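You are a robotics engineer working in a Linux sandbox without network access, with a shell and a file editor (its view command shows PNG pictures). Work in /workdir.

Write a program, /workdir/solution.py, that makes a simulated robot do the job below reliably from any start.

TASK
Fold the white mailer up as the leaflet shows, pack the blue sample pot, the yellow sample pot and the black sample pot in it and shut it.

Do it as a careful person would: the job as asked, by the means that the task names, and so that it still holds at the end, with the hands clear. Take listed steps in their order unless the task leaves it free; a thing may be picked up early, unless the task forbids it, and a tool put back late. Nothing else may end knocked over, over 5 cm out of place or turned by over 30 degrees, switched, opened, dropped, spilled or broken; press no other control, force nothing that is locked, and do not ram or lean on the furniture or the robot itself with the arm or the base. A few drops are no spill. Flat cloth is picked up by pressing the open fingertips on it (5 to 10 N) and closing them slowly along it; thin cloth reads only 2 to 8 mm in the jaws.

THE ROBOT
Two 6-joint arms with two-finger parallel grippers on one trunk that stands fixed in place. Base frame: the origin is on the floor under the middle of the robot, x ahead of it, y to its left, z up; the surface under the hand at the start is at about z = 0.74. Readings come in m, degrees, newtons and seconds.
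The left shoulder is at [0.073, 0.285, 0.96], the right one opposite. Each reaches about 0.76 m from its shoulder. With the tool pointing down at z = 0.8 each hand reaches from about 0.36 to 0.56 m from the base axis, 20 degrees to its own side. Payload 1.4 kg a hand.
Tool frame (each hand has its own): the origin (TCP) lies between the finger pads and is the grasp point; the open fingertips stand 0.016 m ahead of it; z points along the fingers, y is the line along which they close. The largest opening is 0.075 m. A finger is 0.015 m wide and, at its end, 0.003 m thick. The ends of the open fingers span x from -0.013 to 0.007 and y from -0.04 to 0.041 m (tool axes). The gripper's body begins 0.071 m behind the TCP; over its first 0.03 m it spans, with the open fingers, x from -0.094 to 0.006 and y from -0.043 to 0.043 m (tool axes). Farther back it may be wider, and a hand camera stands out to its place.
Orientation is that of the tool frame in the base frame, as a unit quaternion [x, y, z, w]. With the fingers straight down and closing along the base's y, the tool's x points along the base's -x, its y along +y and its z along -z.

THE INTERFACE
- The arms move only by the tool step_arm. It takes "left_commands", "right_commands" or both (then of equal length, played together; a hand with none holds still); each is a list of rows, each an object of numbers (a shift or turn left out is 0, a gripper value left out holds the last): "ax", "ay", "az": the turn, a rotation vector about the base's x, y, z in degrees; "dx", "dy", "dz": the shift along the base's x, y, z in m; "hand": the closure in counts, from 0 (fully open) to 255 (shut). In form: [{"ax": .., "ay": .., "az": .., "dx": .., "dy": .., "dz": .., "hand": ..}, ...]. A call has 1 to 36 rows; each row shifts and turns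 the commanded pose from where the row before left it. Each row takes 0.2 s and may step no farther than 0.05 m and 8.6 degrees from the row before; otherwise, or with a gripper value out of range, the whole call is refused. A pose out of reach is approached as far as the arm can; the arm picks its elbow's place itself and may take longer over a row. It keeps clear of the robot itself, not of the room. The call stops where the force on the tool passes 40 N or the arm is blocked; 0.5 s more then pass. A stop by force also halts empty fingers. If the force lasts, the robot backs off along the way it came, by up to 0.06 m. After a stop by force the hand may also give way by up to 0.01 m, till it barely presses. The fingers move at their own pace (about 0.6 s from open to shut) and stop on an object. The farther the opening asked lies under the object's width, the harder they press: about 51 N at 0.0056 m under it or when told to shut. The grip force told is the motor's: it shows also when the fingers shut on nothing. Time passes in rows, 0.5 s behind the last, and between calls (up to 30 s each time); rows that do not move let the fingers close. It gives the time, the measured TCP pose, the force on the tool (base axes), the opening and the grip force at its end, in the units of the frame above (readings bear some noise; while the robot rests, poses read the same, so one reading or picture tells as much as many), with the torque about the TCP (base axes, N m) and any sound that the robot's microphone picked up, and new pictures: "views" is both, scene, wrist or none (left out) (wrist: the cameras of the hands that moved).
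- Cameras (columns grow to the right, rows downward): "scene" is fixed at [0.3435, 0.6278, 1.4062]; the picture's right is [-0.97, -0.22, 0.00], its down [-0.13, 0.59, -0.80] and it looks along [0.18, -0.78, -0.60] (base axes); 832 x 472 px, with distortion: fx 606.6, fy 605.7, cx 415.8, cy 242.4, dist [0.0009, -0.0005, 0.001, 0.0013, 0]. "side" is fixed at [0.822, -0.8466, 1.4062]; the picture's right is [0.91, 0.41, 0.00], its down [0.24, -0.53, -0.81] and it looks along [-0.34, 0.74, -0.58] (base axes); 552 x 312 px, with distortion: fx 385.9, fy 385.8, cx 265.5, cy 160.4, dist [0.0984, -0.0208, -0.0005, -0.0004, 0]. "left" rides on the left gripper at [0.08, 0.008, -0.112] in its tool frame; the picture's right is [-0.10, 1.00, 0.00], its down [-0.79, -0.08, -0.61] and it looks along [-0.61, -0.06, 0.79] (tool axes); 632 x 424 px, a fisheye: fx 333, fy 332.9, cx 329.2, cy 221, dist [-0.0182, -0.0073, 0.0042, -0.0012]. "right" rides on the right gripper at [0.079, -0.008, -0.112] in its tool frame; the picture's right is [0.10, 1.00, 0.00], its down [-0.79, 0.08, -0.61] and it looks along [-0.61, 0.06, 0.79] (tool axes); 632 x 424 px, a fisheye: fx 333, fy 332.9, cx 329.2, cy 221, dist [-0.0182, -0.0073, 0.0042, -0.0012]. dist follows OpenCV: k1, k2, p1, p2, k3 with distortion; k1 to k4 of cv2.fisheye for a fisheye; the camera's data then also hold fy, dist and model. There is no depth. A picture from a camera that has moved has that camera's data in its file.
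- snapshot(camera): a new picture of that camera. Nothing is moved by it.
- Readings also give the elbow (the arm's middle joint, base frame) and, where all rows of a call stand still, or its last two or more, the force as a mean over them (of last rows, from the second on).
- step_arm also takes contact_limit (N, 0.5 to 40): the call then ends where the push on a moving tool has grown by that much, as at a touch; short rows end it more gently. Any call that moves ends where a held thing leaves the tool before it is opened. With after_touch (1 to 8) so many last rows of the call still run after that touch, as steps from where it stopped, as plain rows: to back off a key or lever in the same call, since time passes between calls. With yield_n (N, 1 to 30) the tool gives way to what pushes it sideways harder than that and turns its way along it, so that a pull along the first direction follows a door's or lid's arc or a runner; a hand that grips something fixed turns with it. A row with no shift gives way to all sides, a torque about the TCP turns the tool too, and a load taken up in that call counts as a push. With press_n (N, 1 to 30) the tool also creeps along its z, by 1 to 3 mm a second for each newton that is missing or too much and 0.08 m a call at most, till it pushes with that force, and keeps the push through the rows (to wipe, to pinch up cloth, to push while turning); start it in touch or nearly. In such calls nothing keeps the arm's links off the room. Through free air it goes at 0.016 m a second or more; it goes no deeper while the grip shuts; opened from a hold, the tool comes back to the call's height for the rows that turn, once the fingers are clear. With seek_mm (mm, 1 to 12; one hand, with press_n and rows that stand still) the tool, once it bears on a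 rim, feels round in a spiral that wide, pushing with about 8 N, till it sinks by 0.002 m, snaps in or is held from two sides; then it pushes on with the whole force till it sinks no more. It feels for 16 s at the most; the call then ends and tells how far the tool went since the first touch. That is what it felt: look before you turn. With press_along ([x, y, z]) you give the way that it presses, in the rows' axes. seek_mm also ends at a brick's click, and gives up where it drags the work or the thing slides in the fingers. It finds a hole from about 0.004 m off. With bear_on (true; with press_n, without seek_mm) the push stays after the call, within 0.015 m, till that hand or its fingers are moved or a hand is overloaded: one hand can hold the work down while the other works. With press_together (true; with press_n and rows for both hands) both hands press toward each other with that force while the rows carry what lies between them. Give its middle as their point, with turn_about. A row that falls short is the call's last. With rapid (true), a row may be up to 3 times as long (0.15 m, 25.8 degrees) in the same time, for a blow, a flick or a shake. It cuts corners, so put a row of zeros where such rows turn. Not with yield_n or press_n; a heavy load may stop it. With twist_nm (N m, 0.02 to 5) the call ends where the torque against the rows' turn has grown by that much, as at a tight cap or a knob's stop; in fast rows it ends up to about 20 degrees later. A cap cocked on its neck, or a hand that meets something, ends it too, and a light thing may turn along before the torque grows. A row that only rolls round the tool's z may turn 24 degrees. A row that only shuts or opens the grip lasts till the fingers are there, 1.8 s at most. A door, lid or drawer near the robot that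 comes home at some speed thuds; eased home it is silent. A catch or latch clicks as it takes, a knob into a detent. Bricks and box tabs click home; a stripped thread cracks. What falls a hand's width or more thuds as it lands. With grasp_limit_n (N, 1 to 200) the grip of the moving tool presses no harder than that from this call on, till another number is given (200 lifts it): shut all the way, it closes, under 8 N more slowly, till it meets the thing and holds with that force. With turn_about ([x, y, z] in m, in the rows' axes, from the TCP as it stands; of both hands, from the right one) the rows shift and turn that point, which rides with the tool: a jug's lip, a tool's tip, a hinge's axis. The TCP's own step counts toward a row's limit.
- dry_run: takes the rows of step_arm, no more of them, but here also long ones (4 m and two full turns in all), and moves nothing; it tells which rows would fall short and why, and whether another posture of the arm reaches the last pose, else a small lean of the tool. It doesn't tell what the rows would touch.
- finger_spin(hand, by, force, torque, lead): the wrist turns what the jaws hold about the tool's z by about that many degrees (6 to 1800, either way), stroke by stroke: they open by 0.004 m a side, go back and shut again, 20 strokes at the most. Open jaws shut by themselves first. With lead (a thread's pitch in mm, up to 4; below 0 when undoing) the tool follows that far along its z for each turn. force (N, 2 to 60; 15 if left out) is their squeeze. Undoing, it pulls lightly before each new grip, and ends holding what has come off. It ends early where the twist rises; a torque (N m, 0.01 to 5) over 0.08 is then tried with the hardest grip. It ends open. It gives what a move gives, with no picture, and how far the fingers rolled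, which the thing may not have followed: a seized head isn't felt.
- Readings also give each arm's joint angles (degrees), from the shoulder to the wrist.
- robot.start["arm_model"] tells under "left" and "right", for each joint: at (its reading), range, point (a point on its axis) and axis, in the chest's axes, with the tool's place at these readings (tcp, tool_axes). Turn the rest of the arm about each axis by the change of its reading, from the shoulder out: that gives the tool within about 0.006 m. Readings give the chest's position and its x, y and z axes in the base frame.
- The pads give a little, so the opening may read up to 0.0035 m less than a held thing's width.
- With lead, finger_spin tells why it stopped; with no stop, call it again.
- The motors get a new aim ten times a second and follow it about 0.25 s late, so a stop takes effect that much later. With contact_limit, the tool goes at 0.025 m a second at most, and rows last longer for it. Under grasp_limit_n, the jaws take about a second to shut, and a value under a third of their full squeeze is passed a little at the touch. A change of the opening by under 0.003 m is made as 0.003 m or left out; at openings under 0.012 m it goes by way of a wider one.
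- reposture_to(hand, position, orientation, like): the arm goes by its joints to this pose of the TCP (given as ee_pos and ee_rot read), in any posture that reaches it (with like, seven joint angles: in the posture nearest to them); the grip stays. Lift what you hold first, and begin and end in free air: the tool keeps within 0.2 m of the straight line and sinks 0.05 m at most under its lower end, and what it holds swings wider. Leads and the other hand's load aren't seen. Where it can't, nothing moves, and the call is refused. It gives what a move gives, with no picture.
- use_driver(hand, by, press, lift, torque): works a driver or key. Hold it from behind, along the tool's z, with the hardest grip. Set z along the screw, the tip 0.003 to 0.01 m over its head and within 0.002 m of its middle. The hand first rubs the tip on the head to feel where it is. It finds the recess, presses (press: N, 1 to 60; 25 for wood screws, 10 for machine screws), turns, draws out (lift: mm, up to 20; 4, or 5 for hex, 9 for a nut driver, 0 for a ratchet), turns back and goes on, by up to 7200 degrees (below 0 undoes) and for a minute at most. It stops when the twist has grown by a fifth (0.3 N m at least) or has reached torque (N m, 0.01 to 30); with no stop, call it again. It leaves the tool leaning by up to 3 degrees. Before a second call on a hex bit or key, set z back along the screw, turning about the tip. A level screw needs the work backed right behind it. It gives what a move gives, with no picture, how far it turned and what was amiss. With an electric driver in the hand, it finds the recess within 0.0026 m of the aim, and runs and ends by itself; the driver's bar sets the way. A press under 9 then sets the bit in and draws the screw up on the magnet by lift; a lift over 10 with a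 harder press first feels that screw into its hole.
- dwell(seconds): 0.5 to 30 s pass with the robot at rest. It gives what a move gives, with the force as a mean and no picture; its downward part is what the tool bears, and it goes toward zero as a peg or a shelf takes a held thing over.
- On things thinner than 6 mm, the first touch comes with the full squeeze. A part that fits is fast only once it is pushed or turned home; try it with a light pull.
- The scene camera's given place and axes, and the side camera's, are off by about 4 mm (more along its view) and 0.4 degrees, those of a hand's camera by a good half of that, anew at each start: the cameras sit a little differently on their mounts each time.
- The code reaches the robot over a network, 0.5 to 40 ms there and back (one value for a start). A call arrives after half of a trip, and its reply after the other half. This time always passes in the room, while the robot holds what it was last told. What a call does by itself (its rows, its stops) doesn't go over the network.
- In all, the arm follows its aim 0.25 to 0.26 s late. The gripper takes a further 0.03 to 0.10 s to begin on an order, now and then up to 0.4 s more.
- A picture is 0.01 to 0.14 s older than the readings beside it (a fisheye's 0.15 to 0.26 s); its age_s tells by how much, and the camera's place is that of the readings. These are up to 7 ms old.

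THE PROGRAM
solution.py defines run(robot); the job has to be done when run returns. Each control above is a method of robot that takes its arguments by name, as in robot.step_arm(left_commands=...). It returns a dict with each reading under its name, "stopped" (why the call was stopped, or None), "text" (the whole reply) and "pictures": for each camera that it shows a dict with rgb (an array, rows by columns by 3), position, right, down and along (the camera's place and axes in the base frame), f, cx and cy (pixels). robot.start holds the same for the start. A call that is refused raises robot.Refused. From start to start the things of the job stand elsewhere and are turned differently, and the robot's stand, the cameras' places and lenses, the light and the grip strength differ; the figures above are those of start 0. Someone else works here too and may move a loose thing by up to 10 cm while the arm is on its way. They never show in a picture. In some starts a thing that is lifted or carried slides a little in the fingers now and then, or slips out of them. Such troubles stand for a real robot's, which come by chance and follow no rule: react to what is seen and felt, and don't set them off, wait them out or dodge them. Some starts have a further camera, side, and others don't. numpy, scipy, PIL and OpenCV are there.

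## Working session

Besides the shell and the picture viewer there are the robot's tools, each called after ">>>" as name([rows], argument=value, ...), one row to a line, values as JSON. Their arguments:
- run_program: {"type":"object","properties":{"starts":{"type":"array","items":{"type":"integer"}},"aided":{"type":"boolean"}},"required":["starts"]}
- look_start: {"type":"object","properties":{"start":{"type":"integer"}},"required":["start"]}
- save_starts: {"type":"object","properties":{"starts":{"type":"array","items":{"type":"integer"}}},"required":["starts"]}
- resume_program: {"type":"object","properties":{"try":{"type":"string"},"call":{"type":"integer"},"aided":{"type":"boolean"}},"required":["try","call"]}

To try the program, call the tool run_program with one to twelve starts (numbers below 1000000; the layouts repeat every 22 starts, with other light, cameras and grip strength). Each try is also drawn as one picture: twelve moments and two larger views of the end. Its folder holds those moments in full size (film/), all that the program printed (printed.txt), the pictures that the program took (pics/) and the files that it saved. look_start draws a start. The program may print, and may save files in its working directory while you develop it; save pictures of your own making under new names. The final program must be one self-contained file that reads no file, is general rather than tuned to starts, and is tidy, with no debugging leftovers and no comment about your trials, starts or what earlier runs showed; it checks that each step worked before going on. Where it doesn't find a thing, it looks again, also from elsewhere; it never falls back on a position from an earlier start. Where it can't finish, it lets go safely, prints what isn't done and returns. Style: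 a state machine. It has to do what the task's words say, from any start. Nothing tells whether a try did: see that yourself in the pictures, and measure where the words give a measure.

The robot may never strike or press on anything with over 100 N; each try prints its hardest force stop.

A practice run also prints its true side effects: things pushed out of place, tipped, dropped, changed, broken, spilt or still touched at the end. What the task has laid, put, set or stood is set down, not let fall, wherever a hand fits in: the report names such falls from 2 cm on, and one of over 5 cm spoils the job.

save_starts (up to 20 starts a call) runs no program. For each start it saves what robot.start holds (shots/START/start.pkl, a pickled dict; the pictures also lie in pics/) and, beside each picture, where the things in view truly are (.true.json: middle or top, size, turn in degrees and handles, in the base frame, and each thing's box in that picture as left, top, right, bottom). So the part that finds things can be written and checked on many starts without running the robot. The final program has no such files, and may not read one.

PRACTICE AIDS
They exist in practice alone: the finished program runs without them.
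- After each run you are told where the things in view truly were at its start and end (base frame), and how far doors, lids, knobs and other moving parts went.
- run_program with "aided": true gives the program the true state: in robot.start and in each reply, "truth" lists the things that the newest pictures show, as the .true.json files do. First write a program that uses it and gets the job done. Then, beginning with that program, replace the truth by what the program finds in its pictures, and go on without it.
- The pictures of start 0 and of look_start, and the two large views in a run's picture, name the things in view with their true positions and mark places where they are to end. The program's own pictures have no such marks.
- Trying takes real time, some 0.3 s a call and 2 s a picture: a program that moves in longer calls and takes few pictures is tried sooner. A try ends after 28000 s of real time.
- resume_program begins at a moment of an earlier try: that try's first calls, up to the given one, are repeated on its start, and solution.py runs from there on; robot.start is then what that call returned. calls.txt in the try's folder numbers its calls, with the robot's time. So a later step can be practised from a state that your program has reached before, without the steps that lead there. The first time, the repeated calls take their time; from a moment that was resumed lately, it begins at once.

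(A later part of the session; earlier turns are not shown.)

```bash
cd /workdir; cat src/p2_vision.py
```

```text
# ---------------------------------------------------------------- vision

KA, KB = 0.8, 1.0


class Picture:
    """A white-balanced picture, with its camera's pose and how uncertain that is."""

    def __init__(self, data, pose, pivot, spread, obstacles):
        self.lens = data
        self.pose = self.believed = pose
        self.pivot, self.spread, self.obstacles = pivot, spread, obstacles
        rgb = gaussian_filter(data['rgb'].astype(np.float32), (0.7, 0.7, 0))
        low = rgb.min(-1)
        self.rgb = rgb / rgb[low >= np.percentile(low, 93)].mean(0)
        low, high = self.rgb.min(-1), self.rgb.max(-1)
        self.white = np.maximum(low - 0.5 * (high - low), 0)
        self.green = (self.rgb[..., 1] - self.rgb[..., 0]) / (high + 0.1)
        self.blind = np.zeros(low.shape, np.uint8)
        if data['model'] == 'fisheye':
            self.blind = self.gripper_mask(high)

    @staticmethod
    def gripper_mask(brightness):
        """The dark things that reach the picture's border: the own fingers and the lens's rim."""
        dark = cv2.morphologyEx(np.uint8(brightness < 0.33), cv2.MORPH_OPEN, np.ones((5, 5)))
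        labels = cv2.connectedComponents(dark)[1]
        border = np.unique(np.r_[labels[-1], labels[0, [0, -1]]])
        return cv2.dilate(np.uint8(np.isin(labels, border[border > 0])), np.ones((7, 7)))

    def project(self, points):
        x, y, z = np.moveaxis(self.pose.inv() @ points, -1, 0)
        lens, d = self.lens, self.lens['dist']
        if lens['model'] == 'fisheye':
            radius = np.hypot(x, y) + 1e-9
            angle = np.minimum(np.arctan2(radius, z), 1.5)
            scale = angle * np.polyval([d[3], d[2], d[1], d[0], 1], angle ** 2) / radius
            u, v = x * scale, y * scale
        else:
            x, y = x / np.maximum(z, 1), y / np.maximum(z, 1)
            r2 = np.minimum(x * x + y * y, 2)
            scale = np.polyval([d[4], d[1], d[0], 1], r2)
            u = x * scale + 2 * d[2] * x * y + d[3] * (r2 + 2 * x * x)
            v = y * scale + 2 * d[3] * x * y + d[2] * (r2 + 2 * y * y)
        return np.stack([lens['f'] * u + lens['cx'], lens['fy'] * v + lens['cy']], -1)

    def read(self, layer, pixels):
        """A layer's values at the pixels; NaN where the camera is blind."""
        where = [pixels[..., 1], pixels[..., 0]]
        values = map_coordinates(layer, where, order=1, cval=np.nan)
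        return np.where(map_coordinates(self.blind, where, order=0, cval=1), np.nan, values)

    def unblocked(self, points):
        """Which points no arm hides."""
        rays = points - self.pose.p
        length, rays = np.linalg.norm(rays, axis=-1), unit(rays)
        clear = np.ones(length.shape, bool)
        for centre, radius in self.obstacles:
            centre = centre - self.pose.p
            along = rays @ centre
            clear &= (along < 0) | (along > length) | (centre @ centre - along ** 2 > radius ** 2)
        return clear

    def profiles(self, mailer, below, reach):
        """Across each edge in view, how sharply the card ends at offsets of up to reach."""
        edges = mailer.edges(self.pose.p, below)
        pixels = self.project(edges.points)
        keep = self.unblocked(edges.points) & np.isfinite(self.read(self.white, pixels))
        edges, pixels = Edges(*(values[keep] for values in edges)), pixels[keep]
        slopes = self.project(edges.points[:, None] + np.eye(3)) - pixels[:, None]
        across = unit(np.einsum('nij,ni->nj', slopes, edges.tangents)) @ [[0, -1], [1, 0]]
        gains = np.einsum('nij,nj->ni', slopes, across)
        sign = np.sign((gains * edges.normals).sum(1))[:, None]
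        across, gains = across * sign, gains * sign
        scale = np.linalg.norm(gains, axis=1)
        limit = np.clip(reach * scale, 1.5, 60)[:, None]
        count = int(2 * limit.max(initial=2)) + 3
        offsets = np.arange(-count, count + 1) / 2
        line = pixels[:, None] + offsets[:, None] * across[:, None]
        far_side = line + (across * (edges.cuts * scale)[:, None])[:, None]
        white, beyond, green = (self.read(layer, where) for layer, where in (
            (self.white, line), (self.white, far_side), (self.green, far_side)))

        def fall(values):
            return (values[:, :-4] - values[:, 4:]) / (0.3 + values[:, :-4] + values[:, 4:])

        shaded = edges.shaded[:, None]
        drop = np.fmax(fall(white) * (shaded | (white[:, :-4] > 0.25)),
                       shaded * np.fmax(-KA * fall(beyond), KB * (green[:, 4:] - green[:, :-4])))
        offsets = offsets[2:-2]
        drop = np.nan_to_num(drop) * (1 - 0.3 * np.minimum(abs(offsets) / limit, 1) ** 2)
        drop[abs(offsets) > limit + 0.5] = 0
        return edges.points, edges.panels, gains, offsets, drop

    def measure(self, mailer, reach):
        """Edge points, their panels, pixels per mm of shift, and the offsets found (or NaN)."""
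        points, panels, gains, offsets, drop = self.profiles(mailer, 'base', reach)
        best = np.clip(drop.argmax(1), 1, len(offsets) - 2)
        a, b, c = (drop[np.arange(len(best)), best + k] for k in (-1, 0, 1))
        found = offsets[best] + 0.25 * np.clip((a - c) / np.minimum(a - 2 * b + c, -1e-6), -1, 1)
        found[(b < 0.05) | (a <= 0) | (c <= 0)] = np.nan
        return points, panels, gains, found

    def evidence(self, mailer, below='base', reach=1.5):
        """For each edge point in view, from 0 to 1, how well the picture bears it out."""
        drop = self.profiles(mailer, below, reach)[-1]
        return np.clip((drop.max(1) - 0.02) / 0.08, 0, 1)


def support(pictures, mailer, below='base'):
    """The share of the edges in view that the pictures bear out, and their number."""
    evidence = np.concatenate([picture.evidence(mailer, below) for picture in pictures])
    return evidence.sum() / (len(evidence) + 1), len(evidence)


def refine(pictures, mailer, loose, slack, reaches):
    """Fits the mailer's pose, its hinges and the cameras' poses to the edges in the pictures.

    loose is how far the pose may be off (shifts, then turns in radians), slack the same for the
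    hinges, in degrees. Gives the mailer, each camera's correction and that one's covariance.
    """
    hinge_spread = np.radians([slack.get(name, 1.0) for name in HINGES])
    prior = np.linalg.inv(block_diag(np.diag(np.r_[loose, hinge_spread] ** 2),
                                     *[picture.spread for picture in pictures]))
    first = 6 + len(HINGES)
    total = np.zeros(len(prior))
    for picture in pictures:
        picture.pose = picture.believed
    for reach in reaches:
        frames = mailer.frames()
        pivots = np.array([frames[name] @ PANELS[name].pivot for name in HINGES])
        axes = np.array([frames[name].R @ PANELS[name].axis for name in HINGES])
        blocks = []
        for k, picture in enumerate(pictures):
            points, panels, gains, found = picture.measure(mailer, reach)
            rows = np.zeros((len(points), len(prior)))
            rows[:, :6] = np.c_[gains, np.cross(points - mailer.pose.p, gains)]
            swing = np.cross(axes, points[:, None] - pivots)
            rows[:, 6:first] = np.einsum('nhi,ni->nh', swing, gains) * CARRIES[panels]
            rows[:, first + 6 * k:][:, :6] = -np.c_[gains, np.cross(points - picture.pivot, gains)]
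            noise = np.hypot(0.4, 0.4 * np.linalg.norm(gains, axis=1))
            blocks.append((np.c_[rows, found] / noise[:, None])[np.isfinite(found)])
        rows, found = np.vstack(blocks)[:, :-1], np.vstack(blocks)[:, -1]
        step = np.zeros(len(prior))
        for width in np.geomspace(reach * 2, max(reach / 4, 1), 6):
            weights = 1 / (1 + ((found - rows @ step) / width) ** 2) / (8 * max(reach / 3, 1) ** 2)
            information = prior + rows.T @ (weights[:, None] * rows)
            step = np.linalg.solve(information, rows.T @ (weights * found) - prior @ total)
        total += step
        angles = {name: mailer.angles[name] + np.degrees(change)
                  for name, change in zip(HINGES, step[6:first])}
        mailer = Mailer(mailer.pose.nudged(step[:6]), angles)
        for picture, twist in zip(pictures, step[first:].reshape(-1, 6)):
            picture.pose = picture.pose.nudged(twist, picture.pivot)
    covariance = np.linalg.inv(information)
    return mailer, total[first:].reshape(-1, 6), [
        covariance[k:k + 6, k:k + 6] for k in range(first, len(prior), 6)]


def scan(pictures, mailer, hinge, low, high):
    """The mailer with that hinge at the angle, from low to high, that fits the pictures best."""
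    def score(candidate):
        return sum((picture.evidence(candidate, hinge) - 0.45).sum() for picture in pictures)

    return max((mailer.changed(angles={hinge: angle}) for angle in np.arange(low, high + 1, 3.0)),
               key=score)


def search(pictures, mailer, shift, turn, pitch):
    """The mailer moved to the best place on a grid of shifts and turns about its present one."""
    steps = np.arange(-(shift // pitch), shift // pitch + 1) * pitch
    shifts = np.array([(x, y, 0) for x in steps for y in steps])
    count = int(np.ceil(turn / (0.35 * pitch)))
    poses = [mailer.pose @ Frame(R=rz(angle)) for angle in np.linspace(-turn, turn, 2 * count + 1)]
    scores = np.zeros((len(poses), len(shifts)))
    for picture in pictures:
        for k, pose in enumerate(poses):
            points, normals = (a[::3] for a in mailer.changed(pose).edges(picture.pose.p)[:2])
            inside, outside = (
                picture.read(picture.white, picture.project(shifts[:, None] + points + away))
                for away in (-0.6 * pitch * normals, 0.6 * pitch * normals))
            contrast = (inside - outside) / (0.3 + inside + outside)
            scores[k] += np.nansum(np.clip(contrast, -0.15, 0.15) - 0.03, 1)
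    k, j = np.unravel_index(scores.argmax(), scores.shape)
    return mailer.changed(Frame(poses[k].p + shifts[j], poses[k].R))


def grid(x0, x1, y0, y1, pitch, height=0.0):
    x, y = np.meshgrid(np.arange(x0, x1, pitch), np.arange(y0, y1, pitch), indexing='ij')
    return np.dstack([x, y, np.full(x.shape, TABLE + height)])


def from_above(picture, points):
    """The colours at a grid of points, as red, green and blue layers; NaN where not in view."""
    pixels = picture.project(points)
    clear = picture.unblocked(points)
    return [np.where(clear, picture.read(picture.rgb[..., k], pixels), np.nan) for k in range(3)]


def ring_mean(layer, inner, outer, pitch):
    steps = np.arange(-(outer // pitch), outer // pitch + 1) * pitch
    radius = np.hypot(*np.meshgrid(steps, steps))
    kernel = np.float32((radius >= inner) & (radius <= outer))
    return cv2.filter2D(np.nan_to_num(layer).astype(np.float32), -1, kernel / kernel.sum())


def pot_scores(picture, points, pitch, colour):
    """How much each point looks like the middle of that pot's cap: a label in a coloured ring."""
    red, green, blue = from_above(picture, points)
    high = np.maximum(np.maximum(red, green), blue)
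    low = np.minimum(np.minimum(red, green), blue)
    tint = {'blue': 5 * (np.minimum(blue - red - 0.3 * high, blue - green - 0.05 * high)) / high,
            'yellow': 5 * (np.minimum(green - blue - 0.2 * high, red - green + 0.05)) / high,
            'black': np.minimum(6 * (0.42 - high), 25 * (0.07 - green + red))}[colour]
    tint = np.clip(tint, 0, 1)
    label = np.clip(4 * (low - 0.5 * (high - low) - 0.3), 0, 1)
    ring = ring_mean(tint, 16.5, 21, pitch) - ring_mean(tint, 32, 40, pitch)
    middle = ring_mean(label, 0, 15, pitch) - ring_mean(label, 16.5, 21, pitch)
    steep = np.clip((unit(picture.pose.p - points)[..., 2] - 0.35) / 0.25, 0, 1)
    return steep * np.maximum(ring, 0) * (0.35 + 0.65 * np.maximum(middle, 0))


def find_pot(pictures, colour, points, pitch, allowed=True):
    """The likeliest place of a pot among a grid of points, and its score from 0 to 1."""
    scores = np.array([pot_scores(picture, points, pitch, colour) for picture in pictures])
    scores = scores * allowed
    total = gaussian_filter(scores ** 2, (0, 6 / pitch, 6 / pitch)).sum(0)
    near = np.linalg.norm(points - points.reshape(-1, 3)[total.argmax()], axis=-1) < 15
    best = max(scores * near, key=np.max)
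    weights = np.maximum(best - 0.8 * best.max(), 0)[..., None] + 1e-12
    return (points * weights).sum((0, 1))[:2] / weights.sum(), best.max()


class Table:
    """The table top's extent, and where on it something else stands."""
    PITCH = 5.0
    POINTS = grid(100, 950, -700, 700, PITCH)

    def __init__(self, pictures, mailer, known):
        bare = np.zeros(self.POINTS.shape[:2], bool)
        for picture in pictures:
            red, green, blue = from_above(picture, self.POINTS)
            bare |= (green > 1.15 * red) & (green > 1.04 * blue) & (green > 0.15)
        bare = cv2.morphologyEx(np.uint8(bare), cv2.MORPH_OPEN, np.ones((3, 3)))
        if not bare.any():
            raise Stuck('the table was not found')
        extent = np.zeros_like(bare)
        flat = mailer.pose.inv() @ self.POINTS
        loose = np.any([within(panel, flat, 20) for panel in PANELS.values()], 0)
        for place in known:
            loose |= np.linalg.norm(self.POINTS[..., :2] - place, axis=-1) < 50
        labels = cv2.connectedComponents(np.uint8(bare | loose))[1]
        top = bare & (labels == np.bincount(labels[bare > 0]).argmax())
        cv2.fillConvexPoly(extent, cv2.convexHull(cv2.findNonZero(top)), 1)
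        free = cv2.morphologyEx(np.uint8(top | loose), cv2.MORPH_CLOSE, np.ones((7, 7)))
        self.inside = cv2.distanceTransform(extent, cv2.DIST_L2, 5) * self.PITCH
        self.room = cv2.distanceTransform(free & extent, cv2.DIST_L2, 5) * self.PITCH
        x, y = self.POINTS[..., 0], self.POINTS[..., 1]
        self.far = x[(free == 0) & (x > 550) & (abs(y) < 300)].min(initial=950)

    def value(self, layer, points):
        cells = (np.asarray(points)[..., :2] - self.POINTS[0, 0, :2]) / self.PITCH
        return map_coordinates(layer, np.moveaxis(cells, -1, 0), order=1)
```

```bash
cd /workdir; cat src/p3_robot.py
```

```text
# ---------------------------------------------------------------- the robot

JOINTS = [0, 1, 3, 4, 5, 6]
STIFFNESS = np.array([75e3, 75e3, 75e3, 11e3, 11e3, 10e3])  # of the joints, N mm per radian

Way = namedtuple('Way', 'pose jaws step force lever', defaults=(None,) * 5)


class Setback(Exception):
    """A step went wrong in a way that letting go and trying again may mend."""


def way(frame, point, axes, jaws=None, push=None, step=None, lever=TIP):
    """The tool's point lever at a point of the frame, pressing with push; jaws is the opening."""
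    axes = frame.R @ axes
    force = None if push is None else frame.R @ push
    return Way(Frame(frame @ point - axes @ lever, axes), jaws, step, force, lever)


def jaws(opening):
    return Way(jaws=opening)


PAUSE = Way()


class Arm:
    """An arm's kinematics, with a learnt linear model of how far the tool is off its readings."""
    SPREAD = np.r_[[0.025] * 6, [10] * 3, [0.015] * 3, [0.001] * 3, [0.003] * 6, [0.25] * 6,
                   [1] * 12, [2.5] * 3, [0.004] * 3]
    NOISE = np.diag([0.8] * 3 + [0.002] * 3) ** 2

    def __init__(self, start, hand):
        model = start['arm_model'][hand]
        chest = np.array(start['chest position'])
        self.zero = np.radians(model['at'])[JOINTS]
        self.low, self.high = np.radians(model['range'])[JOINTS].T
        self.points = 1000 * (chest + model['point'])[JOINTS]
        self.axes = unit(np.array(model['axis'])[JOINTS])
        self.tool = Frame(1000 * (chest + model['tcp']),
                          Rotation.from_matrix(np.transpose(model['tool_axes'])).as_matrix())
        self.forget()

    def forget(self):
        self.errors = np.zeros(len(self.SPREAD))
        self.covariance = np.diag(self.SPREAD ** 2)

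    def links(self, q):
        """The tool's pose, its Jacobian, and each joint's place and link frame."""
        link, places, links = Frame(), [], []
        for point, axis, angle in zip(self.points, self.axes, q - self.zero):
            places.append(link @ point)
            turn = rot(axis * angle)
            link = link @ Frame(point - turn @ point, turn)
            links.append(link)
        pose = link @ self.tool
        axes = np.array([link.R @ axis for link, axis in zip(links, self.axes)])
        return pose, np.vstack([np.cross(axes, pose.p - places).T, axes.T]), places, links

    def solve(self, pose, q=None):
        """Joint angles for a pose, and the degrees left to the joints' limits (or -1)."""
        q = self.zero if q is None else q
        weights = np.array([1, 1, 1, 200, 200, 200])
        for _ in range(50):
            now, jacobian = self.links(q)[:2]
            error, jacobian = weights * now.twist_to(pose), weights[:, None] * jacobian
            if np.linalg.norm(error) < 0.05:
                return q, np.degrees(np.minimum(q - self.low, self.high - q).min())
            step = np.linalg.solve(jacobian.T @ jacobian + 100 * np.eye(6), jacobian.T @ error)
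            q = np.clip(q + step / max(1, abs(step).max() / 0.4), self.low, self.high)
        return q, -1

    def effects(self, q, lag=np.zeros(6), camera=False):
        """The twist of the tool (or of its camera) per unit of each error in the model."""
        pose, jacobian, places, links = self.links(q)
        masses = [(1, 1.4, (places[1] + places[2]) / 2), (2, 1.0, (places[2] + places[3]) / 2),
                  (3, 0.8, places[4]), (5, 0.8, pose @ (-30, 0, -100))]
        torques = np.array([
            sum(jacobian[3:, j] @ np.cross(centre - places[j], [0, 0, -0.0098 * mass])
                for link, mass, centre in masses if j <= link) for j in range(6)])

        def shifts(axes):
            return np.vstack([axes, np.zeros((3, 3))])

        def turns(centre, axes):
            return np.vstack([np.cross(axes.T, pose.p - centre).T, axes])

        sag, play = jacobian * torques, jacobian * np.tanh(torques / 0.05)
        return np.hstack([jacobian, shifts(np.eye(3)), turns(places[0], np.eye(3)),
                          sag[:, 1:4] * [1, 1, 3], sag[:, 3:], play[:, 3:], jacobian * lag,
                          *[shifts(link.R) for link in links[:4]], camera * shifts(pose.R),
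                          camera * turns(pose @ (80, 0, -112), pose.R)])

    def true(self, reading, q, lag=np.zeros(6)):
        return reading.nudged(self.effects(q, lag) @ self.errors)

    def command_for(self, pose, q):
        """The reading at which the tool truly has the pose, and the joint angles there."""
        for _ in range(2):
            q = self.solve(pose.nudged(-self.effects(q) @ self.errors), q)[0]
        return pose.nudged(-self.effects(q) @ self.errors), q

    def loaded(self, target, q):
        """The pose to aim for so that the soft joints press with the waypoint's force."""
        if target.force is None:
            return target.pose
        jacobian = self.links(self.solve(target.pose, q)[0])[1]
        wrench = np.r_[target.force, np.cross(target.pose.R @ target.lever, target.force)]
        return target.pose.nudged(jacobian @ (jacobian.T @ wrench / STIFFNESS))

    def learn(self, effects, correction, remaining):
        """Takes in a camera's measured correction, and the covariance that remains of it."""
        spread = effects @ self.covariance @ effects.T + self.NOISE
        gain = self.covariance @ effects.T @ np.linalg.inv(spread)
        self.errors = self.errors + gain @ correction
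        self.covariance = self.covariance - gain @ (spread - remaining) @ gain.T


class Bot:
    """Moves the hands through true poses and takes pictures."""
    HAND_SHAPE = [((-8, 0, -8), 25), ((-30, 0, -45), 50), ((-42, 0, -100), 62),
                  ((-42, 0, -170), 55), ((85, 0, -120), 22)]

    def __init__(self, robot):
        self.robot = robot
        self.state = robot.start
        self.arms = {hand: Arm(robot.start, hand) for hand in HANDS}
        self.commands = {hand: self.reading(hand) for hand in HANDS}
        self.scene = None
        self.clicks = 0

    def reading(self, hand):
        return Frame(1000 * np.array(self.state[hand + '_ee_pos']),
                     Rotation.from_quat(self.state[hand + '_ee_rot']).as_matrix())

    def joints(self, hand):
        return np.radians(self.state[hand + '_joint angles'])[JOINTS]

    def width(self, hand):
        return 1000 * self.state[hand + '_gripper_width']

    def lag(self, hand):
        """How far each joint trails its command."""
        arm, q = self.arms[hand], self.joints(hand)
        lag = arm.solve(self.commands[hand], q)[0] - arm.solve(self.reading(hand), q)[0]
        return np.clip(lag, -0.012, 0.012)

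    def pose(self, hand):
        return self.arms[hand].true(self.reading(hand), self.joints(hand), self.lag(hand))

    def aim(self, hand):
        arm, command = self.arms[hand], self.commands[hand]
        return arm.true(command, arm.solve(command, self.joints(hand))[0])

    def reaches(self, hand, target, margin=8):
        arm = self.arms[hand]
        return arm.solve(*arm.command_for(target.pose, self.joints(hand)))[1] > margin

    def rows(self, hand, ways, step, turn):
        """The commanded pose and the opening for each row along the waypoints."""
        arm, pose, q, rows = self.arms[hand], self.aim(hand), self.joints(hand), []
        for target in ways:
            end = pose if target.pose is None else arm.loaded(target, q)
            twist = pose.twist_to(end)
            count = int(np.ceil(max(np.linalg.norm(twist[:3]) / (target.step or step),
                                    np.degrees(np.linalg.norm(twist[3:])) / turn, 0.5) - 1e-3))
            for k in range(1, count + 1):
                command, q = arm.command_for(pose.nudged(twist * k / count), q)
                rows.append((command, target.jaws))
            pose = end
        return rows

    def send(self, rows, squeeze):
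        arguments = {} if squeeze is None else {'grasp_limit_n': squeeze}
        for hand in rows:
            arguments[hand + '_commands'] = commands = []
            for command, opening in rows[hand]:
                twist = self.commands[hand].twist_to(command)
                values = np.r_[twist[:3] / 1000, np.degrees(twist[3:])]
                commands.append(dict(zip(('dx', 'dy', 'dz', 'ax', 'ay', 'az'), values.tolist())))
                if opening is not None:
                    commands[-1]['hand'] = int(255 * (1 - min(opening, OPEN) / OPEN))
                self.commands[hand] = command
        self.state = self.robot.step_arm(**arguments)
        heard = re.findall(r'^heard.*', self.state['text'], re.M)
        self.clicks += sum(line.count('click') for line in heard)

    def both(self, ways, step=30, turn=7.5, squeeze=None):
        """Moves each hand through its waypoints, by steps of at most step and turn a row."""
        rows = {hand: self.rows(hand, ways[hand], step, turn) for hand in ways}
        count = max(map(len, rows.values()))
        rows = {hand: path + path[-1:] * (count - len(path)) for hand, path in rows.items()}
        slips = 0
        while any(rows.values()):
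            self.send({hand: path[:36] for hand, path in rows.items()}, squeeze)
            if not self.state['stopped']:
                rows = {hand: path[36:] for hand, path in rows.items()}
                continue
            held, self.commands = self.commands, {hand: self.reading(hand) for hand in HANDS}
            slips += 1
            if 'left the tool' not in self.state['text'] or slips > 4:
                raise Setback(self.state['stopped'])
            # A flap that moves in the fingers ends the call too: go on from where it stopped.
            count = len(next(iter(rows.values())))
            row = re.search(r'stopped in row (\d+)', self.state['text'])
            done = (int(row[1]) if row else min(count, 36)) - 1
            rows = {hand: rows.get(hand, [(held[hand], None)] * count)[done:] for hand in HANDS}
            rows = {hand: [(self.commands[hand].toward(path[0][0], share), None)
                           for share in (0.25, 0.5, 0.75)] + path for hand, path in rows.items()}

    def move(self, hand, *ways, **options):
        self.both({hand: ways}, **options)

    def grip(self, hand, squeeze):
        """Shuts the jaws with that force and gives the opening that is left."""
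        self.move(hand, jaws(0), squeeze=squeeze)
        return self.width(hand)

    def wait(self, seconds):
        self.state = self.robot.dwell(seconds=seconds)

    def spheres(self, hand):
        """Spheres that roughly fill a hand and its arm."""
        pose = self.pose(hand)
        places = self.arms[hand].links(self.joints(hand))[2]
        joints = [pose @ (-42, 0, -200), places[3], places[2] + [0, 0, 30], places[1]]
        return [(pose @ centre, radius) for centre, radius in self.HAND_SHAPE] + [
            (a + (b - a) * share, 55) for a, b in zip(joints, joints[1:])
            for share in (0.25, 0.5, 0.75, 1)]

    def camera_effects(self, hand):
        return self.arms[hand].effects(self.joints(hand), self.lag(hand), camera=True)

    def picture(self, camera):
        data = self.robot.snapshot(camera=camera)['pictures'][camera]
        axes = Rotation.from_matrix(np.transpose([data['right'], data['down'], data['along']]))
        pose = Frame(1000 * np.array(data['position']), axes.as_matrix())
        obstacles = [sphere for hand in HANDS if hand != camera for sphere in self.spheres(hand)]
        if camera not in HANDS:
            pose, spread = self.scene or (pose, np.diag([6] * 3 + [0.008] * 3) ** 2)
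            return Picture(data, pose, pose.p, spread, obstacles)
        arm, effects, tcp = self.arms[camera], self.camera_effects(camera), self.reading(camera).p
        twist = effects @ arm.errors
        spread = effects @ arm.covariance @ effects.T + arm.NOISE
        return Picture(data, pose.nudged(twist, tcp), tcp + twist[:3], spread, obstacles)
```

```bash
cd /workdir; sed -n 1,440p src/p4_job.py
```

```text
# ---------------------------------------------------------------- places on the mailer

class Cut:
    """An upright plane across a hinge, with u outward from the origin and z up from the table.

    The jaws close along u. A hand leans outward by lean; finger is 1 for the outer fingertip,
    -1 for the inner one and 0 for the middle, with the fingers gap apart.
    """

    def __init__(self, box, origin, outward, heading, pitch=0):
        self.frame = box @ Frame((*origin, 0), rz(outward))
        self.heading, self.pitch = heading - outward, pitch

    def lever(self, finger, gap):
        return TIP + [0, np.sign(tool(self.heading)[0, 1]) * finger * gap / 2, 0]

    def way(self, point, lean, finger=0, gap=0, jaws=None, push=None, pitch=None):
        axes = ry(lean) @ tool(self.heading, self.pitch if pitch is None else pitch)
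        push = None if push is None else (push[0], 0, push[1])
        return way(self.frame, (point[0], 0, point[1]), axes, jaws, push,
                   lever=self.lever(finger, gap))

    def locate(self, pose, finger=0, gap=0):
        return (self.frame.inv() @ pose @ self.lever(finger, gap))[::2]


def on_flap(angle, radius):
    """In a cut, the point of a flap at that radius from its hinge."""
    return polar(angle, radius) + [0, CARD / 2]


def on_inner_wall(outer, top, inner, radius, below):
    """In a cut, a point of the inner wall, or below its outer face, for these hinge angles."""
    slope = outer + top + inner
    return (on_flap(outer, 63) + polar(outer + top, 6.9) + polar(slope, radius)
            + polar(slope - 90, below))


LID_HINGE = np.array([61.5, 0.0, 64.5])
UPRIGHT_LID = Mailer(Frame(), {'back wall': 90}).frames()['lid']


def lowered(box, angle):
    """The mailer's frame, turned along with a lid that is lowered from upright by the angle."""
    return box @ Frame(LID_HINGE - ry(-angle) @ LID_HINGE, ry(-angle))


def under(lid):
    """The mailer's frame below such a turned one."""
    return on_table(*(lid @ LID_HINGE - rz(lid.yaw) @ LID_HINGE)[:2], lid.yaw)


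def on_wing(angle, radius, outside=0.0):
    """x and distance from the middle of a point on a wing of the upright lid."""
    return np.array([61.5, 82]) + polar(90 + angle, radius) + polar(angle, outside)


def astride_lid(lid, hand, x, y, gap, jaws=None, push=None, up=68, pitch=72):
    """A hand that comes from its side of the lid, with its front fingertip at x and y."""
    m = SIDE[hand]
    axes = tool(-90 * m, pitch)
    lever = TIP - [0, np.sign(axes[0, 1]) * gap / 2, 0]
    push = None if push is None else (push[0], m * push[1], 0)
    return way(lid, (x, m * y, LID_HINGE[2] + up), axes, jaws, push, lever=lever)


def azimuth(hand, point):
    return np.degrees(np.arctan2(point[1] - 285 * SIDE[hand], point[0] - 70))


# ---------------------------------------------------------------- the job

GRASP = np.array([-5.5, 0.0, 6.0])  # where a pot's cap sits between the pads
CAP = 18.0  # the height of that point on a standing pot
FULL = 200  # no limit on the squeeze
SETTLE = 6  # seconds in which a held crease takes its set
MIDDLE = (55, 0, 0)  # of the flat blank
BERTHS = {'blue': (22, 29, 4, 42), 'yellow': (22, -29, -4, 42), 'black': (-20, 0, 0, 20)}

# For the right hand, mirrored for the left: x, y, height, heading, pitch and roll.
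CALIBRATION = [(300, -190, 140, 60, -10, 0), (390, -70, 110, 40, 5, 0), (320, -40, 70, 90, 25, -15),
               (310, 0, 90, 10, 10, 20), (390, 10, 60, 115, 25, -15), (450, -30, 70, 60, 30, 0),
               (500, -110, 60, 20, 25, -20), (510, -100, 90, 100, 10, -25),
               (410, -190, 55, 90, 20, 0), (350, -150, 100, 70, -15, 10),
               (410, -170, 60, 10, 15, 20), (440, -80, 60, 125, 15, -20),
               (350, -80, 70, -15, 0, 0)]

# Places on the flat blank where a fingertip can press to slide it.
SPOTS = np.array([(x, m * y, 0) for m in (1, -1) for x, y in (
    (0, 60), (-35, 125), (35, 125), (0, 190), (-92, 55), (-92, 115), (93, 55), (93, 115),
    (150, 50), (215, 50), (195, 105), (268, 40))] + [(0, 0, 0), (93, 0, 0), (185, 0, 0)], float)


class Job:
    """A state machine: each state is a method that gives the name of the next state."""
    VISITS = 8

    def __init__(self, robot):
        self.bot = Bot(robot)
        self.state = 'survey'
        self.visits = Counter()
        self.mailer = self.table = self.lid_in_hand = self.carrying = None
        self.pots, self.packed, self.latched = {}, [], []
        self.first = self.hand = 'right'
        self.holding = set()

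    def run(self):
        while self.state != 'done':
            self.visits[self.state, self.hand] += 1
            if self.visits[self.state, self.hand] > self.VISITS:
                raise Stuck('it kept failing')
            try:
                self.state = getattr(self, self.state)()
            except Setback as setback:
                print(f'{self.state}: {setback}')
                self.let_go()

    # ------------------------------------------------------------ looking

    @property
    def box(self):
        return on_table(*self.mailer.pose.p[:2], self.mailer.pose.yaw)

    @property
    def lid(self):
        return self.mailer.frames()['lid'] @ UPRIGHT_LID.inv()

    def angle(self, hinge):
        return self.mailer.angles[hinge]

    def expect(self, angles=None, pose=None):
        self.mailer = self.mailer.changed(pose, angles)

    def park(self, *hands):
        self.bot.both({hand: [way(WORLD, (330, 360 * SIDE[hand], 160), tool(0, 15), OPEN)]
                       for hand in hands}, step=45, turn=8.4)

    def overlook(self, k):
        """Takes both hands to the k-th of three poses that show their sides of the table."""
        y, heading = ((330, 5), (250, -15), (380, 20))[k]
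        self.bot.both({hand: [way(WORLD, (410, m * y, 190), tool(m * heading, 28), OPEN), PAUSE]
                       for hand, m in SIDE.items()}, step=45, turn=8.4)

    def viewpoint(self, hand, place, higher=0):
        """A pose from which the hand's camera sees that place past the fingers."""
        heading = -60 * SIDE[hand]
        x, y = place[:2] - polar(heading, 170 + higher)
        return way(WORLD, (np.clip(x, 260, 430), y, 190 + higher), tool(heading, 28), OPEN)

    def fit(self, pictures, mailer, doubts):
        """The mailer that fits the pictures best, starting from the one expected."""
        loose = np.array([15, 15, 0.3, 0.003, 0.003, 0.15])
        if self.holding:
            loose[2:5] = 2, 0.03, 0.03
        slack = {name: 4.0 for name in HINGES if abs(mailer.angles[name]) > 5}
        slack |= dict.fromkeys(doubts, 8.0)
        mailer = refine(pictures, mailer, loose, slack, (16, 10, 6, 4, 2))[0]
        for hinge, (low, high) in doubts.items():
            mailer = scan(pictures, mailer, hinge, low, high)
        return refine(pictures, mailer, loose, slack, (5, 4, 3, 2, 2))[0]

    def look(self, doubts=None, still=()):
        """Finds the mailer anew; doubts gives the ranges of the hinges that may stand anyhow.

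        Hands that hold the mailer or are named in still take their pictures where they are.
        """
        free = [hand for hand in HANDS if hand not in self.holding and hand not in still]
        expected = self.mailer.changed(self.box)
        for higher in (0, 40, 80):
            if free:
                self.bot.both({hand: [self.viewpoint(hand, self.box.p, higher), PAUSE]
                               for hand in free}, step=45, turn=8.4)
            pictures = [self.bot.picture(hand) for hand in HANDS]
            mailer = self.fit(pictures, expected, doubts or {})
            if support(pictures, mailer)[0] < 0.7:
                pictures.append(self.bot.picture('scene'))
                moved = search(pictures, expected, 120 + higher, 30 + 2 * higher, 10)
                mailer = max(mailer, self.fit(pictures, moved, doubts or {}),
                             key=lambda candidate: support(pictures, candidate))
            if support(pictures, mailer)[0] > 0.55:
                self.mailer = mailer
                return pictures
        raise Setback('the mailer was not found')

    def find_pots(self):
        """Finds the pots that are not packed yet, and the table with what else stands on it."""
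        points, pictures = grid(150, 850, -650, 650, 2.5, POT_HEIGHT), []
        for k in range(3):
            self.overlook(k)
            pictures += [self.bot.picture(camera) for camera in (*HANDS, 'scene')]
            table = self.table or Table(pictures, self.mailer, ())
            allowed = table.value(table.inside, points) > 5
            found = {colour: find_pot(pictures, colour, points, 2.5, allowed)
                     for colour in POTS if colour not in self.packed}
            self.pots = {colour: place for colour, (place, score) in found.items() if score > 0.2}
            if all(score > 0.4 for _, score in found.values()):
                break
        if len(self.pots) < len(found):
            raise Setback('a pot was not found')
        self.table = self.table or Table(pictures, self.mailer, self.pots.values())

    # ------------------------------------------------------------ handling

    def release(self, hand, back=75):
        """Opens a hand where it is and draws it back along its fingers."""
        pose = self.bot.pose(hand)
        self.bot.move(hand, Way(pose, min(self.bot.width(hand) + 26, OPEN)), PAUSE,
                      Way(pose @ Frame((0, 0, -back))), squeeze=FULL)
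        self.holding.discard(hand)

    def let_go(self):
        """Frees both hands and takes them clear of everything."""
        for hand in HANDS:
            for _ in range(2):
                try:
                    if hand == self.carrying:
                        pose = self.bot.pose(hand)
                        self.bot.move(hand, way(WORLD, (*(pose @ GRASP)[:2], CAP + CARD), pose.R,
                                                lever=GRASP), step=10)
                    self.carrying = None if hand == self.carrying else self.carrying
                    self.release(hand, 60)
                    pose = self.bot.pose(hand)
                    self.bot.move(hand, Way(Frame((*pose.p[:2], max(pose.p[2], TABLE + 140)),
                                                  pose.R)))
                    self.park(hand)
                    break
                except Setback:
                    self.carrying = None if hand == self.carrying else self.carrying
        self.holding.clear()

    def grip_card(self, hand, what, squeeze=FULL, layers=1):
        if not 0.8 < self.bot.grip(hand, squeeze) < 4 * layers + 2:
            raise Setback(f'the {what} is not in the jaws')

    def pick(self, colour, pitch):
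        """Takes a pot, after a look from just above it. Gives the hand."""
        place = self.pots[colour]
        hand = 'left' if place[1] > 0 else 'right'

        def grasp(back, height, opening=None, step=None):
            heading = azimuth(hand, place)
            return way(WORLD, (*(place - polar(heading, back)), height), tool(heading, pitch),
                       opening, step=step, lever=GRASP)

        while not self.bot.reaches(hand, grasp(-10, CAP)):
            pitch += 5
            if pitch > 50:
                raise Stuck(f'the {colour} pot is out of reach')
        for _ in range(3):
            self.bot.move(hand, grasp(20, 85, OPEN), PAUSE, squeeze=FULL)
            points = grid(*place[0] + [-130, 130], *place[1] + [-130, 130], 1.5, POT_HEIGHT)
            before, (place, score) = place, find_pot([self.bot.picture(hand)], colour, points, 1.5)
            if score < 0.2:
                raise Setback(f'the {colour} pot is not where it was seen')
            if np.linalg.norm(place - before) < 20:
                break
        self.bot.move(hand, grasp(0, 55), grasp(0, CAP, step=12))
        if not 20 < self.bot.grip(hand, 25) < 47:
            raise Setback(f'the {colour} pot is not in the jaws')
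        self.carrying = hand
        return hand, pitch

    def carry(self, hand, *ways):
        self.bot.move(hand, *ways)
        if self.bot.width(hand) < 20:
            self.carrying = None
            raise Setback('the pot slipped out')

    def slide(self, path):
        """Slides the flat blank along a list of poses, as far as two fingertips can follow it."""
        spots = np.array([pose @ SPOTS for pose in path])
        on_top = self.table.value(self.table.inside, spots) > 20
        left, right = (on_top & (spots[..., 1] * m > -100)
                       & (np.linalg.norm(spots[..., :2] - [70, 285 * m], axis=2) < 490)
                       for m in (1, -1))
        apart = spots[:, :, None, 1] - spots[:, None, :, 1] > 140
        lasts = np.cumprod(left[:, :, None] & right[:, None] & apart, 0).sum(0)
        spans = np.minimum(np.linalg.norm(SPOTS[:, None] - SPOTS, axis=2), 300)
        pair = np.unravel_index(np.argmax(lasts + spans / 400), lasts.shape)
        last = lasts[pair] - 1
        if last < 1:
            raise Stuck('the blank is out of reach')

        def touch(hand, k, height=0, push=None):
            place = spots[k, pair[HANDS.index(hand)], :2]
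            return way(WORLD, (*place, CARD + height), tool(-15 * SIDE[hand], 15), 0, push)

        def miss(hand, k):
            return (touch(hand, k).pose @ TIP - self.bot.pose(hand) @ TIP) * [1, 1, 0]

        down = (0, 0, -5)
        self.bot.both({hand: [touch(hand, 0, 60), touch(hand, 0, 11)] for hand in HANDS})
        self.bot.both({hand: [touch(hand, 0), touch(hand, 0, 0, down)] for hand in HANDS}, step=5)
        start = {hand: miss(hand, 0) for hand in HANDS}
        self.bot.both({hand: [touch(hand, k, 0, down) for k in range(1, last + 1)]
                       for hand in HANDS})
        for _ in range(2):
            lag = {hand: miss(hand, last) - start[hand] for hand in HANDS}
            if max(map(np.linalg.norm, lag.values())) > 4:
                self.bot.both({hand: [Way(Frame(lag[hand]) @ self.bot.aim(hand))]
                               for hand in HANDS}, step=8)
        self.bot.both({hand: [Way(self.bot.pose(hand)), touch(hand, last, 15),
                              touch(hand, last, 70)] for hand in HANDS}, step=20)
        self.expect(pose=path[last])

    def prise(self, hand, cut, length, angle):
        """Pins a flat flap's hinge under one finger, hooks its edge with the other and rolls up."""
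        edge = polar(angle, length)[0] + 4
        u, lean, down = max(edge - OPEN, -8), 4 if angle < 3 else 0, (0, -20)
        gap = edge - u
        self.bot.move(hand, cut.way((u, 75), 2, -1, gap, gap), cut.way((u, 13), 2, -1, gap))
        self.bot.move(hand, cut.way((u, CARD), lean, -1, gap),
                      cut.way((u, CARD), lean, -1, gap, push=down), step=6)
        gap = self.bot.grip(hand, 12)
        pin = (cut.locate(self.bot.pose(hand), -1, gap)[0], CARD)
        for roll, turn, squeeze in ((15, 2.5, 7), (36, 5, 12)):
            pitch = roll / 3.6
            self.bot.move(hand, jaws(0), cut.way(pin, -roll, -1, gap, None, down, pitch),
                          turn=turn, squeeze=squeeze)
            gap = self.bot.width(hand)
            if gap < length - 7:
                break
        self.bot.move(hand, cut.way(pin, -roll, -1, gap, OPEN, down, pitch),
                      cut.way(pin, -0.7 * roll, -1, OPEN, None, (0, -10), pitch),
                      cut.way((pin[0], 8), -0.5 * roll, -1, OPEN, pitch=pitch),
                      cut.way((pin[0], 45), 0, -1, OPEN), PAUSE, squeeze=FULL)

    def bend(self, hand, cut, length, angle, to, rest, pitch, hold):
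        """Takes a raised flap by its faces, bends it over and lets it spring back to rest."""
        cut.pitch, gap = pitch, 28
        lean = min(50, 90 - angle)
        along, across = polar(90 - lean), polar(180 - lean)
        edge = on_flap(angle, length) + polar(angle - 90, CARD / 2) - 2 * across
        lowest = 4.5 + 5.5 * np.sin(np.radians(pitch)) * along[1]
        depth = min((edge[1] - lowest) / along[1], length - 20)
        self.bot.move(hand, cut.way(edge + 22 * along + [0, 15], lean, 1, gap, gap),
                      cut.way(edge + 12 * along, lean, 1, gap))
        self.bot.move(hand, cut.way(edge - depth * along, lean, 1, gap), step=8)
        self.bot.move(hand, *[
            cut.way(on_flap(angle + (90 - lean - angle) * share, length) - depth * along
                    + (1 - share) * across * gap / 2, lean, jaws=gap)
            for share, gap in ((0, 18), (0.15, 10), (0.4, 3), (0.7, 0), (1, 0), (1, 0))],
            squeeze=FULL)
        if self.bot.width(hand) < 0.8:
            raise Setback('the flap is not in the jaws')
        radius = length - depth
        for start, end, lag, press, more in ((90 - lean, 90, 5, 5, 0),
                                             (90, to, (to - 90) / 5, 7, 5)):
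            self.bot.move(hand, *[
                cut.way(on_flap(a, radius), 90 - a - lag * share, push=(0, -press),
                        pitch=pitch + more)
                for share in np.linspace(0.2, 1, 5) for a in [start + (end - start) * share]],
                turn=5)
        if hold:
            self.bot.wait(hold)
        self.bot.move(hand, *[cut.way(on_flap(a, radius), 90 - a)
                              for a in np.linspace(to, rest, 4)[1:]], jaws(24), PAUSE)
        clear = on_flap(rest, length + 25)
        self.bot.move(hand, cut.way(clear, 90 - rest), cut.way(clear + [0, 30], 0))

    def crease(self, hinge, hand, place, length, to, enough, pitch, hold):
        """Creases a flap that starts flat on the table, till it rests at enough degrees."""
        rest = (0.647 if hold else 0.57) * (to - 12)
        self.look({hinge: (0, 100)})
        for _ in range(7):
            angle, cut = self.angle(hinge), Cut(self.box, *place)
            if angle >= enough:
                return
            if angle < 17:
                self.prise(hand, cut, length, max(angle, 0))
                self.expect({hinge: angle + 10})
                self.look({hinge: (0, 45)}, still=[hand])
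            else:
                self.park(OTHER[hand])
                self.bend(hand, cut, length, angle, to, rest, pitch, hold)
                self.expect({hinge: rest})
                self.look({hinge: (0, 110)})
        raise Setback(f'the {hinge} does not stay up')

    def at_front_wall(self, box, hand, height, opening=None, push=None, step=None):
        m = SIDE[hand]
        return way(box, (-61.5, 62 * m, height), tool(-90 * m, 30), opening, push, step)

    def hold_front_wall(self, hand):
        if hand not in self.holding:
            self.bot.move(hand, self.at_front_wall(self.box, hand, 110, 34),
                          self.at_front_wall(self.box, hand, 38, step=15))
            self.grip_card(hand, 'front wall')
            self.holding.add(hand)

    def hold_side_wall(self, hand):
        """Holds the mailer down by a finished side."""
        def at(back=0, opening=None, push=None, step=None):
            x, z = np.array([25, 28]) + polar(132, back)
            return way(self.box, (x, 89.8 * SIDE[hand], z), tool(0, 42), opening, push, step)

        self.bot.move(hand, at(85, 35), at(step=15))
        self.grip_card(hand, 'side wall', 40, layers=3)
        self.holding.add(hand)
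        self.bot.move(hand, at(push=(0, 0, -9)), step=10)

    def fold_wing(self, hand, lid):
        """Bends a wing in by its faces, then pinches it flat on the lid and keeps hold of both."""
        m, hinge = SIDE[hand], hand + ' wing'

        def at(angle, radius=32, opening=None, step=None):
            x, y = on_wing(angle, radius)
            height = LID_HINGE[2] + 66 + (radius - 32) / np.tan(np.radians(66))
            return way(lid, (x, m * y, height), tool(m * (angle - 90), 66), opening, step=step)

        def pinch(angle, gap, force=0):
            return astride_lid(lid, hand, *on_wing(angle, 38, CARD / 2), gap, gap,
                               polar(angle, -force))

        if self.angle(hinge) < 40:
            start = max(self.angle(hinge), 0)
            self.bot.move(hand, at(start, 100, 28), at(start, step=20))
            self.grip_card(hand, 'wing', 20)
            self.bot.move(hand, *[at(angle) for angle in np.linspace(start, 108, 9)[1:]], turn=6)
            self.bot.move(hand, at(91), at(73), at(56), jaws(24), PAUSE, at(56, 90), squeeze=FULL)
        self.bot.move(hand, astride_lid(lid, hand, 35, 165, 64, 64),
                      astride_lid(lid, hand, 32, 120, 64))
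        self.bot.move(hand, pinch(56, 64), pinch(72, 64, 0.5), pinch(90, 62, 1.5),
                      pinch(108, 56, 2), pinch(125, 44, 2), step=8)
        self.bot.move(hand, pinch(140, 28, 1), pinch(152, 20), pinch(162, 14), PAUSE, step=6)
        self.bot.move(hand, pinch(176, 4)._replace(jaws=0), PAUSE, step=6, squeeze=10)
        self.grip_card(hand, 'lid', 40, layers=3)
        self.holding.add(hand)
        self.expect({hinge: 172})

    def leave_lid(self, hand, lid, gap):
        x = 63 - gap
        self.bot.move(hand, astride_lid(lid, hand, x, 44, gap, gap), PAUSE,
                      astride_lid(lid, hand, x, 110, gap)._replace(step=15),
                      astride_lid(lid, hand, x, 150, gap, up=85, pitch=55), squeeze=FULL)
        self.holding.discard(hand)
        self.expect({hand + ' wing': 103})

    def held_lid(self):
        return self.bot.pose('right') @ self.lid_in_hand
```

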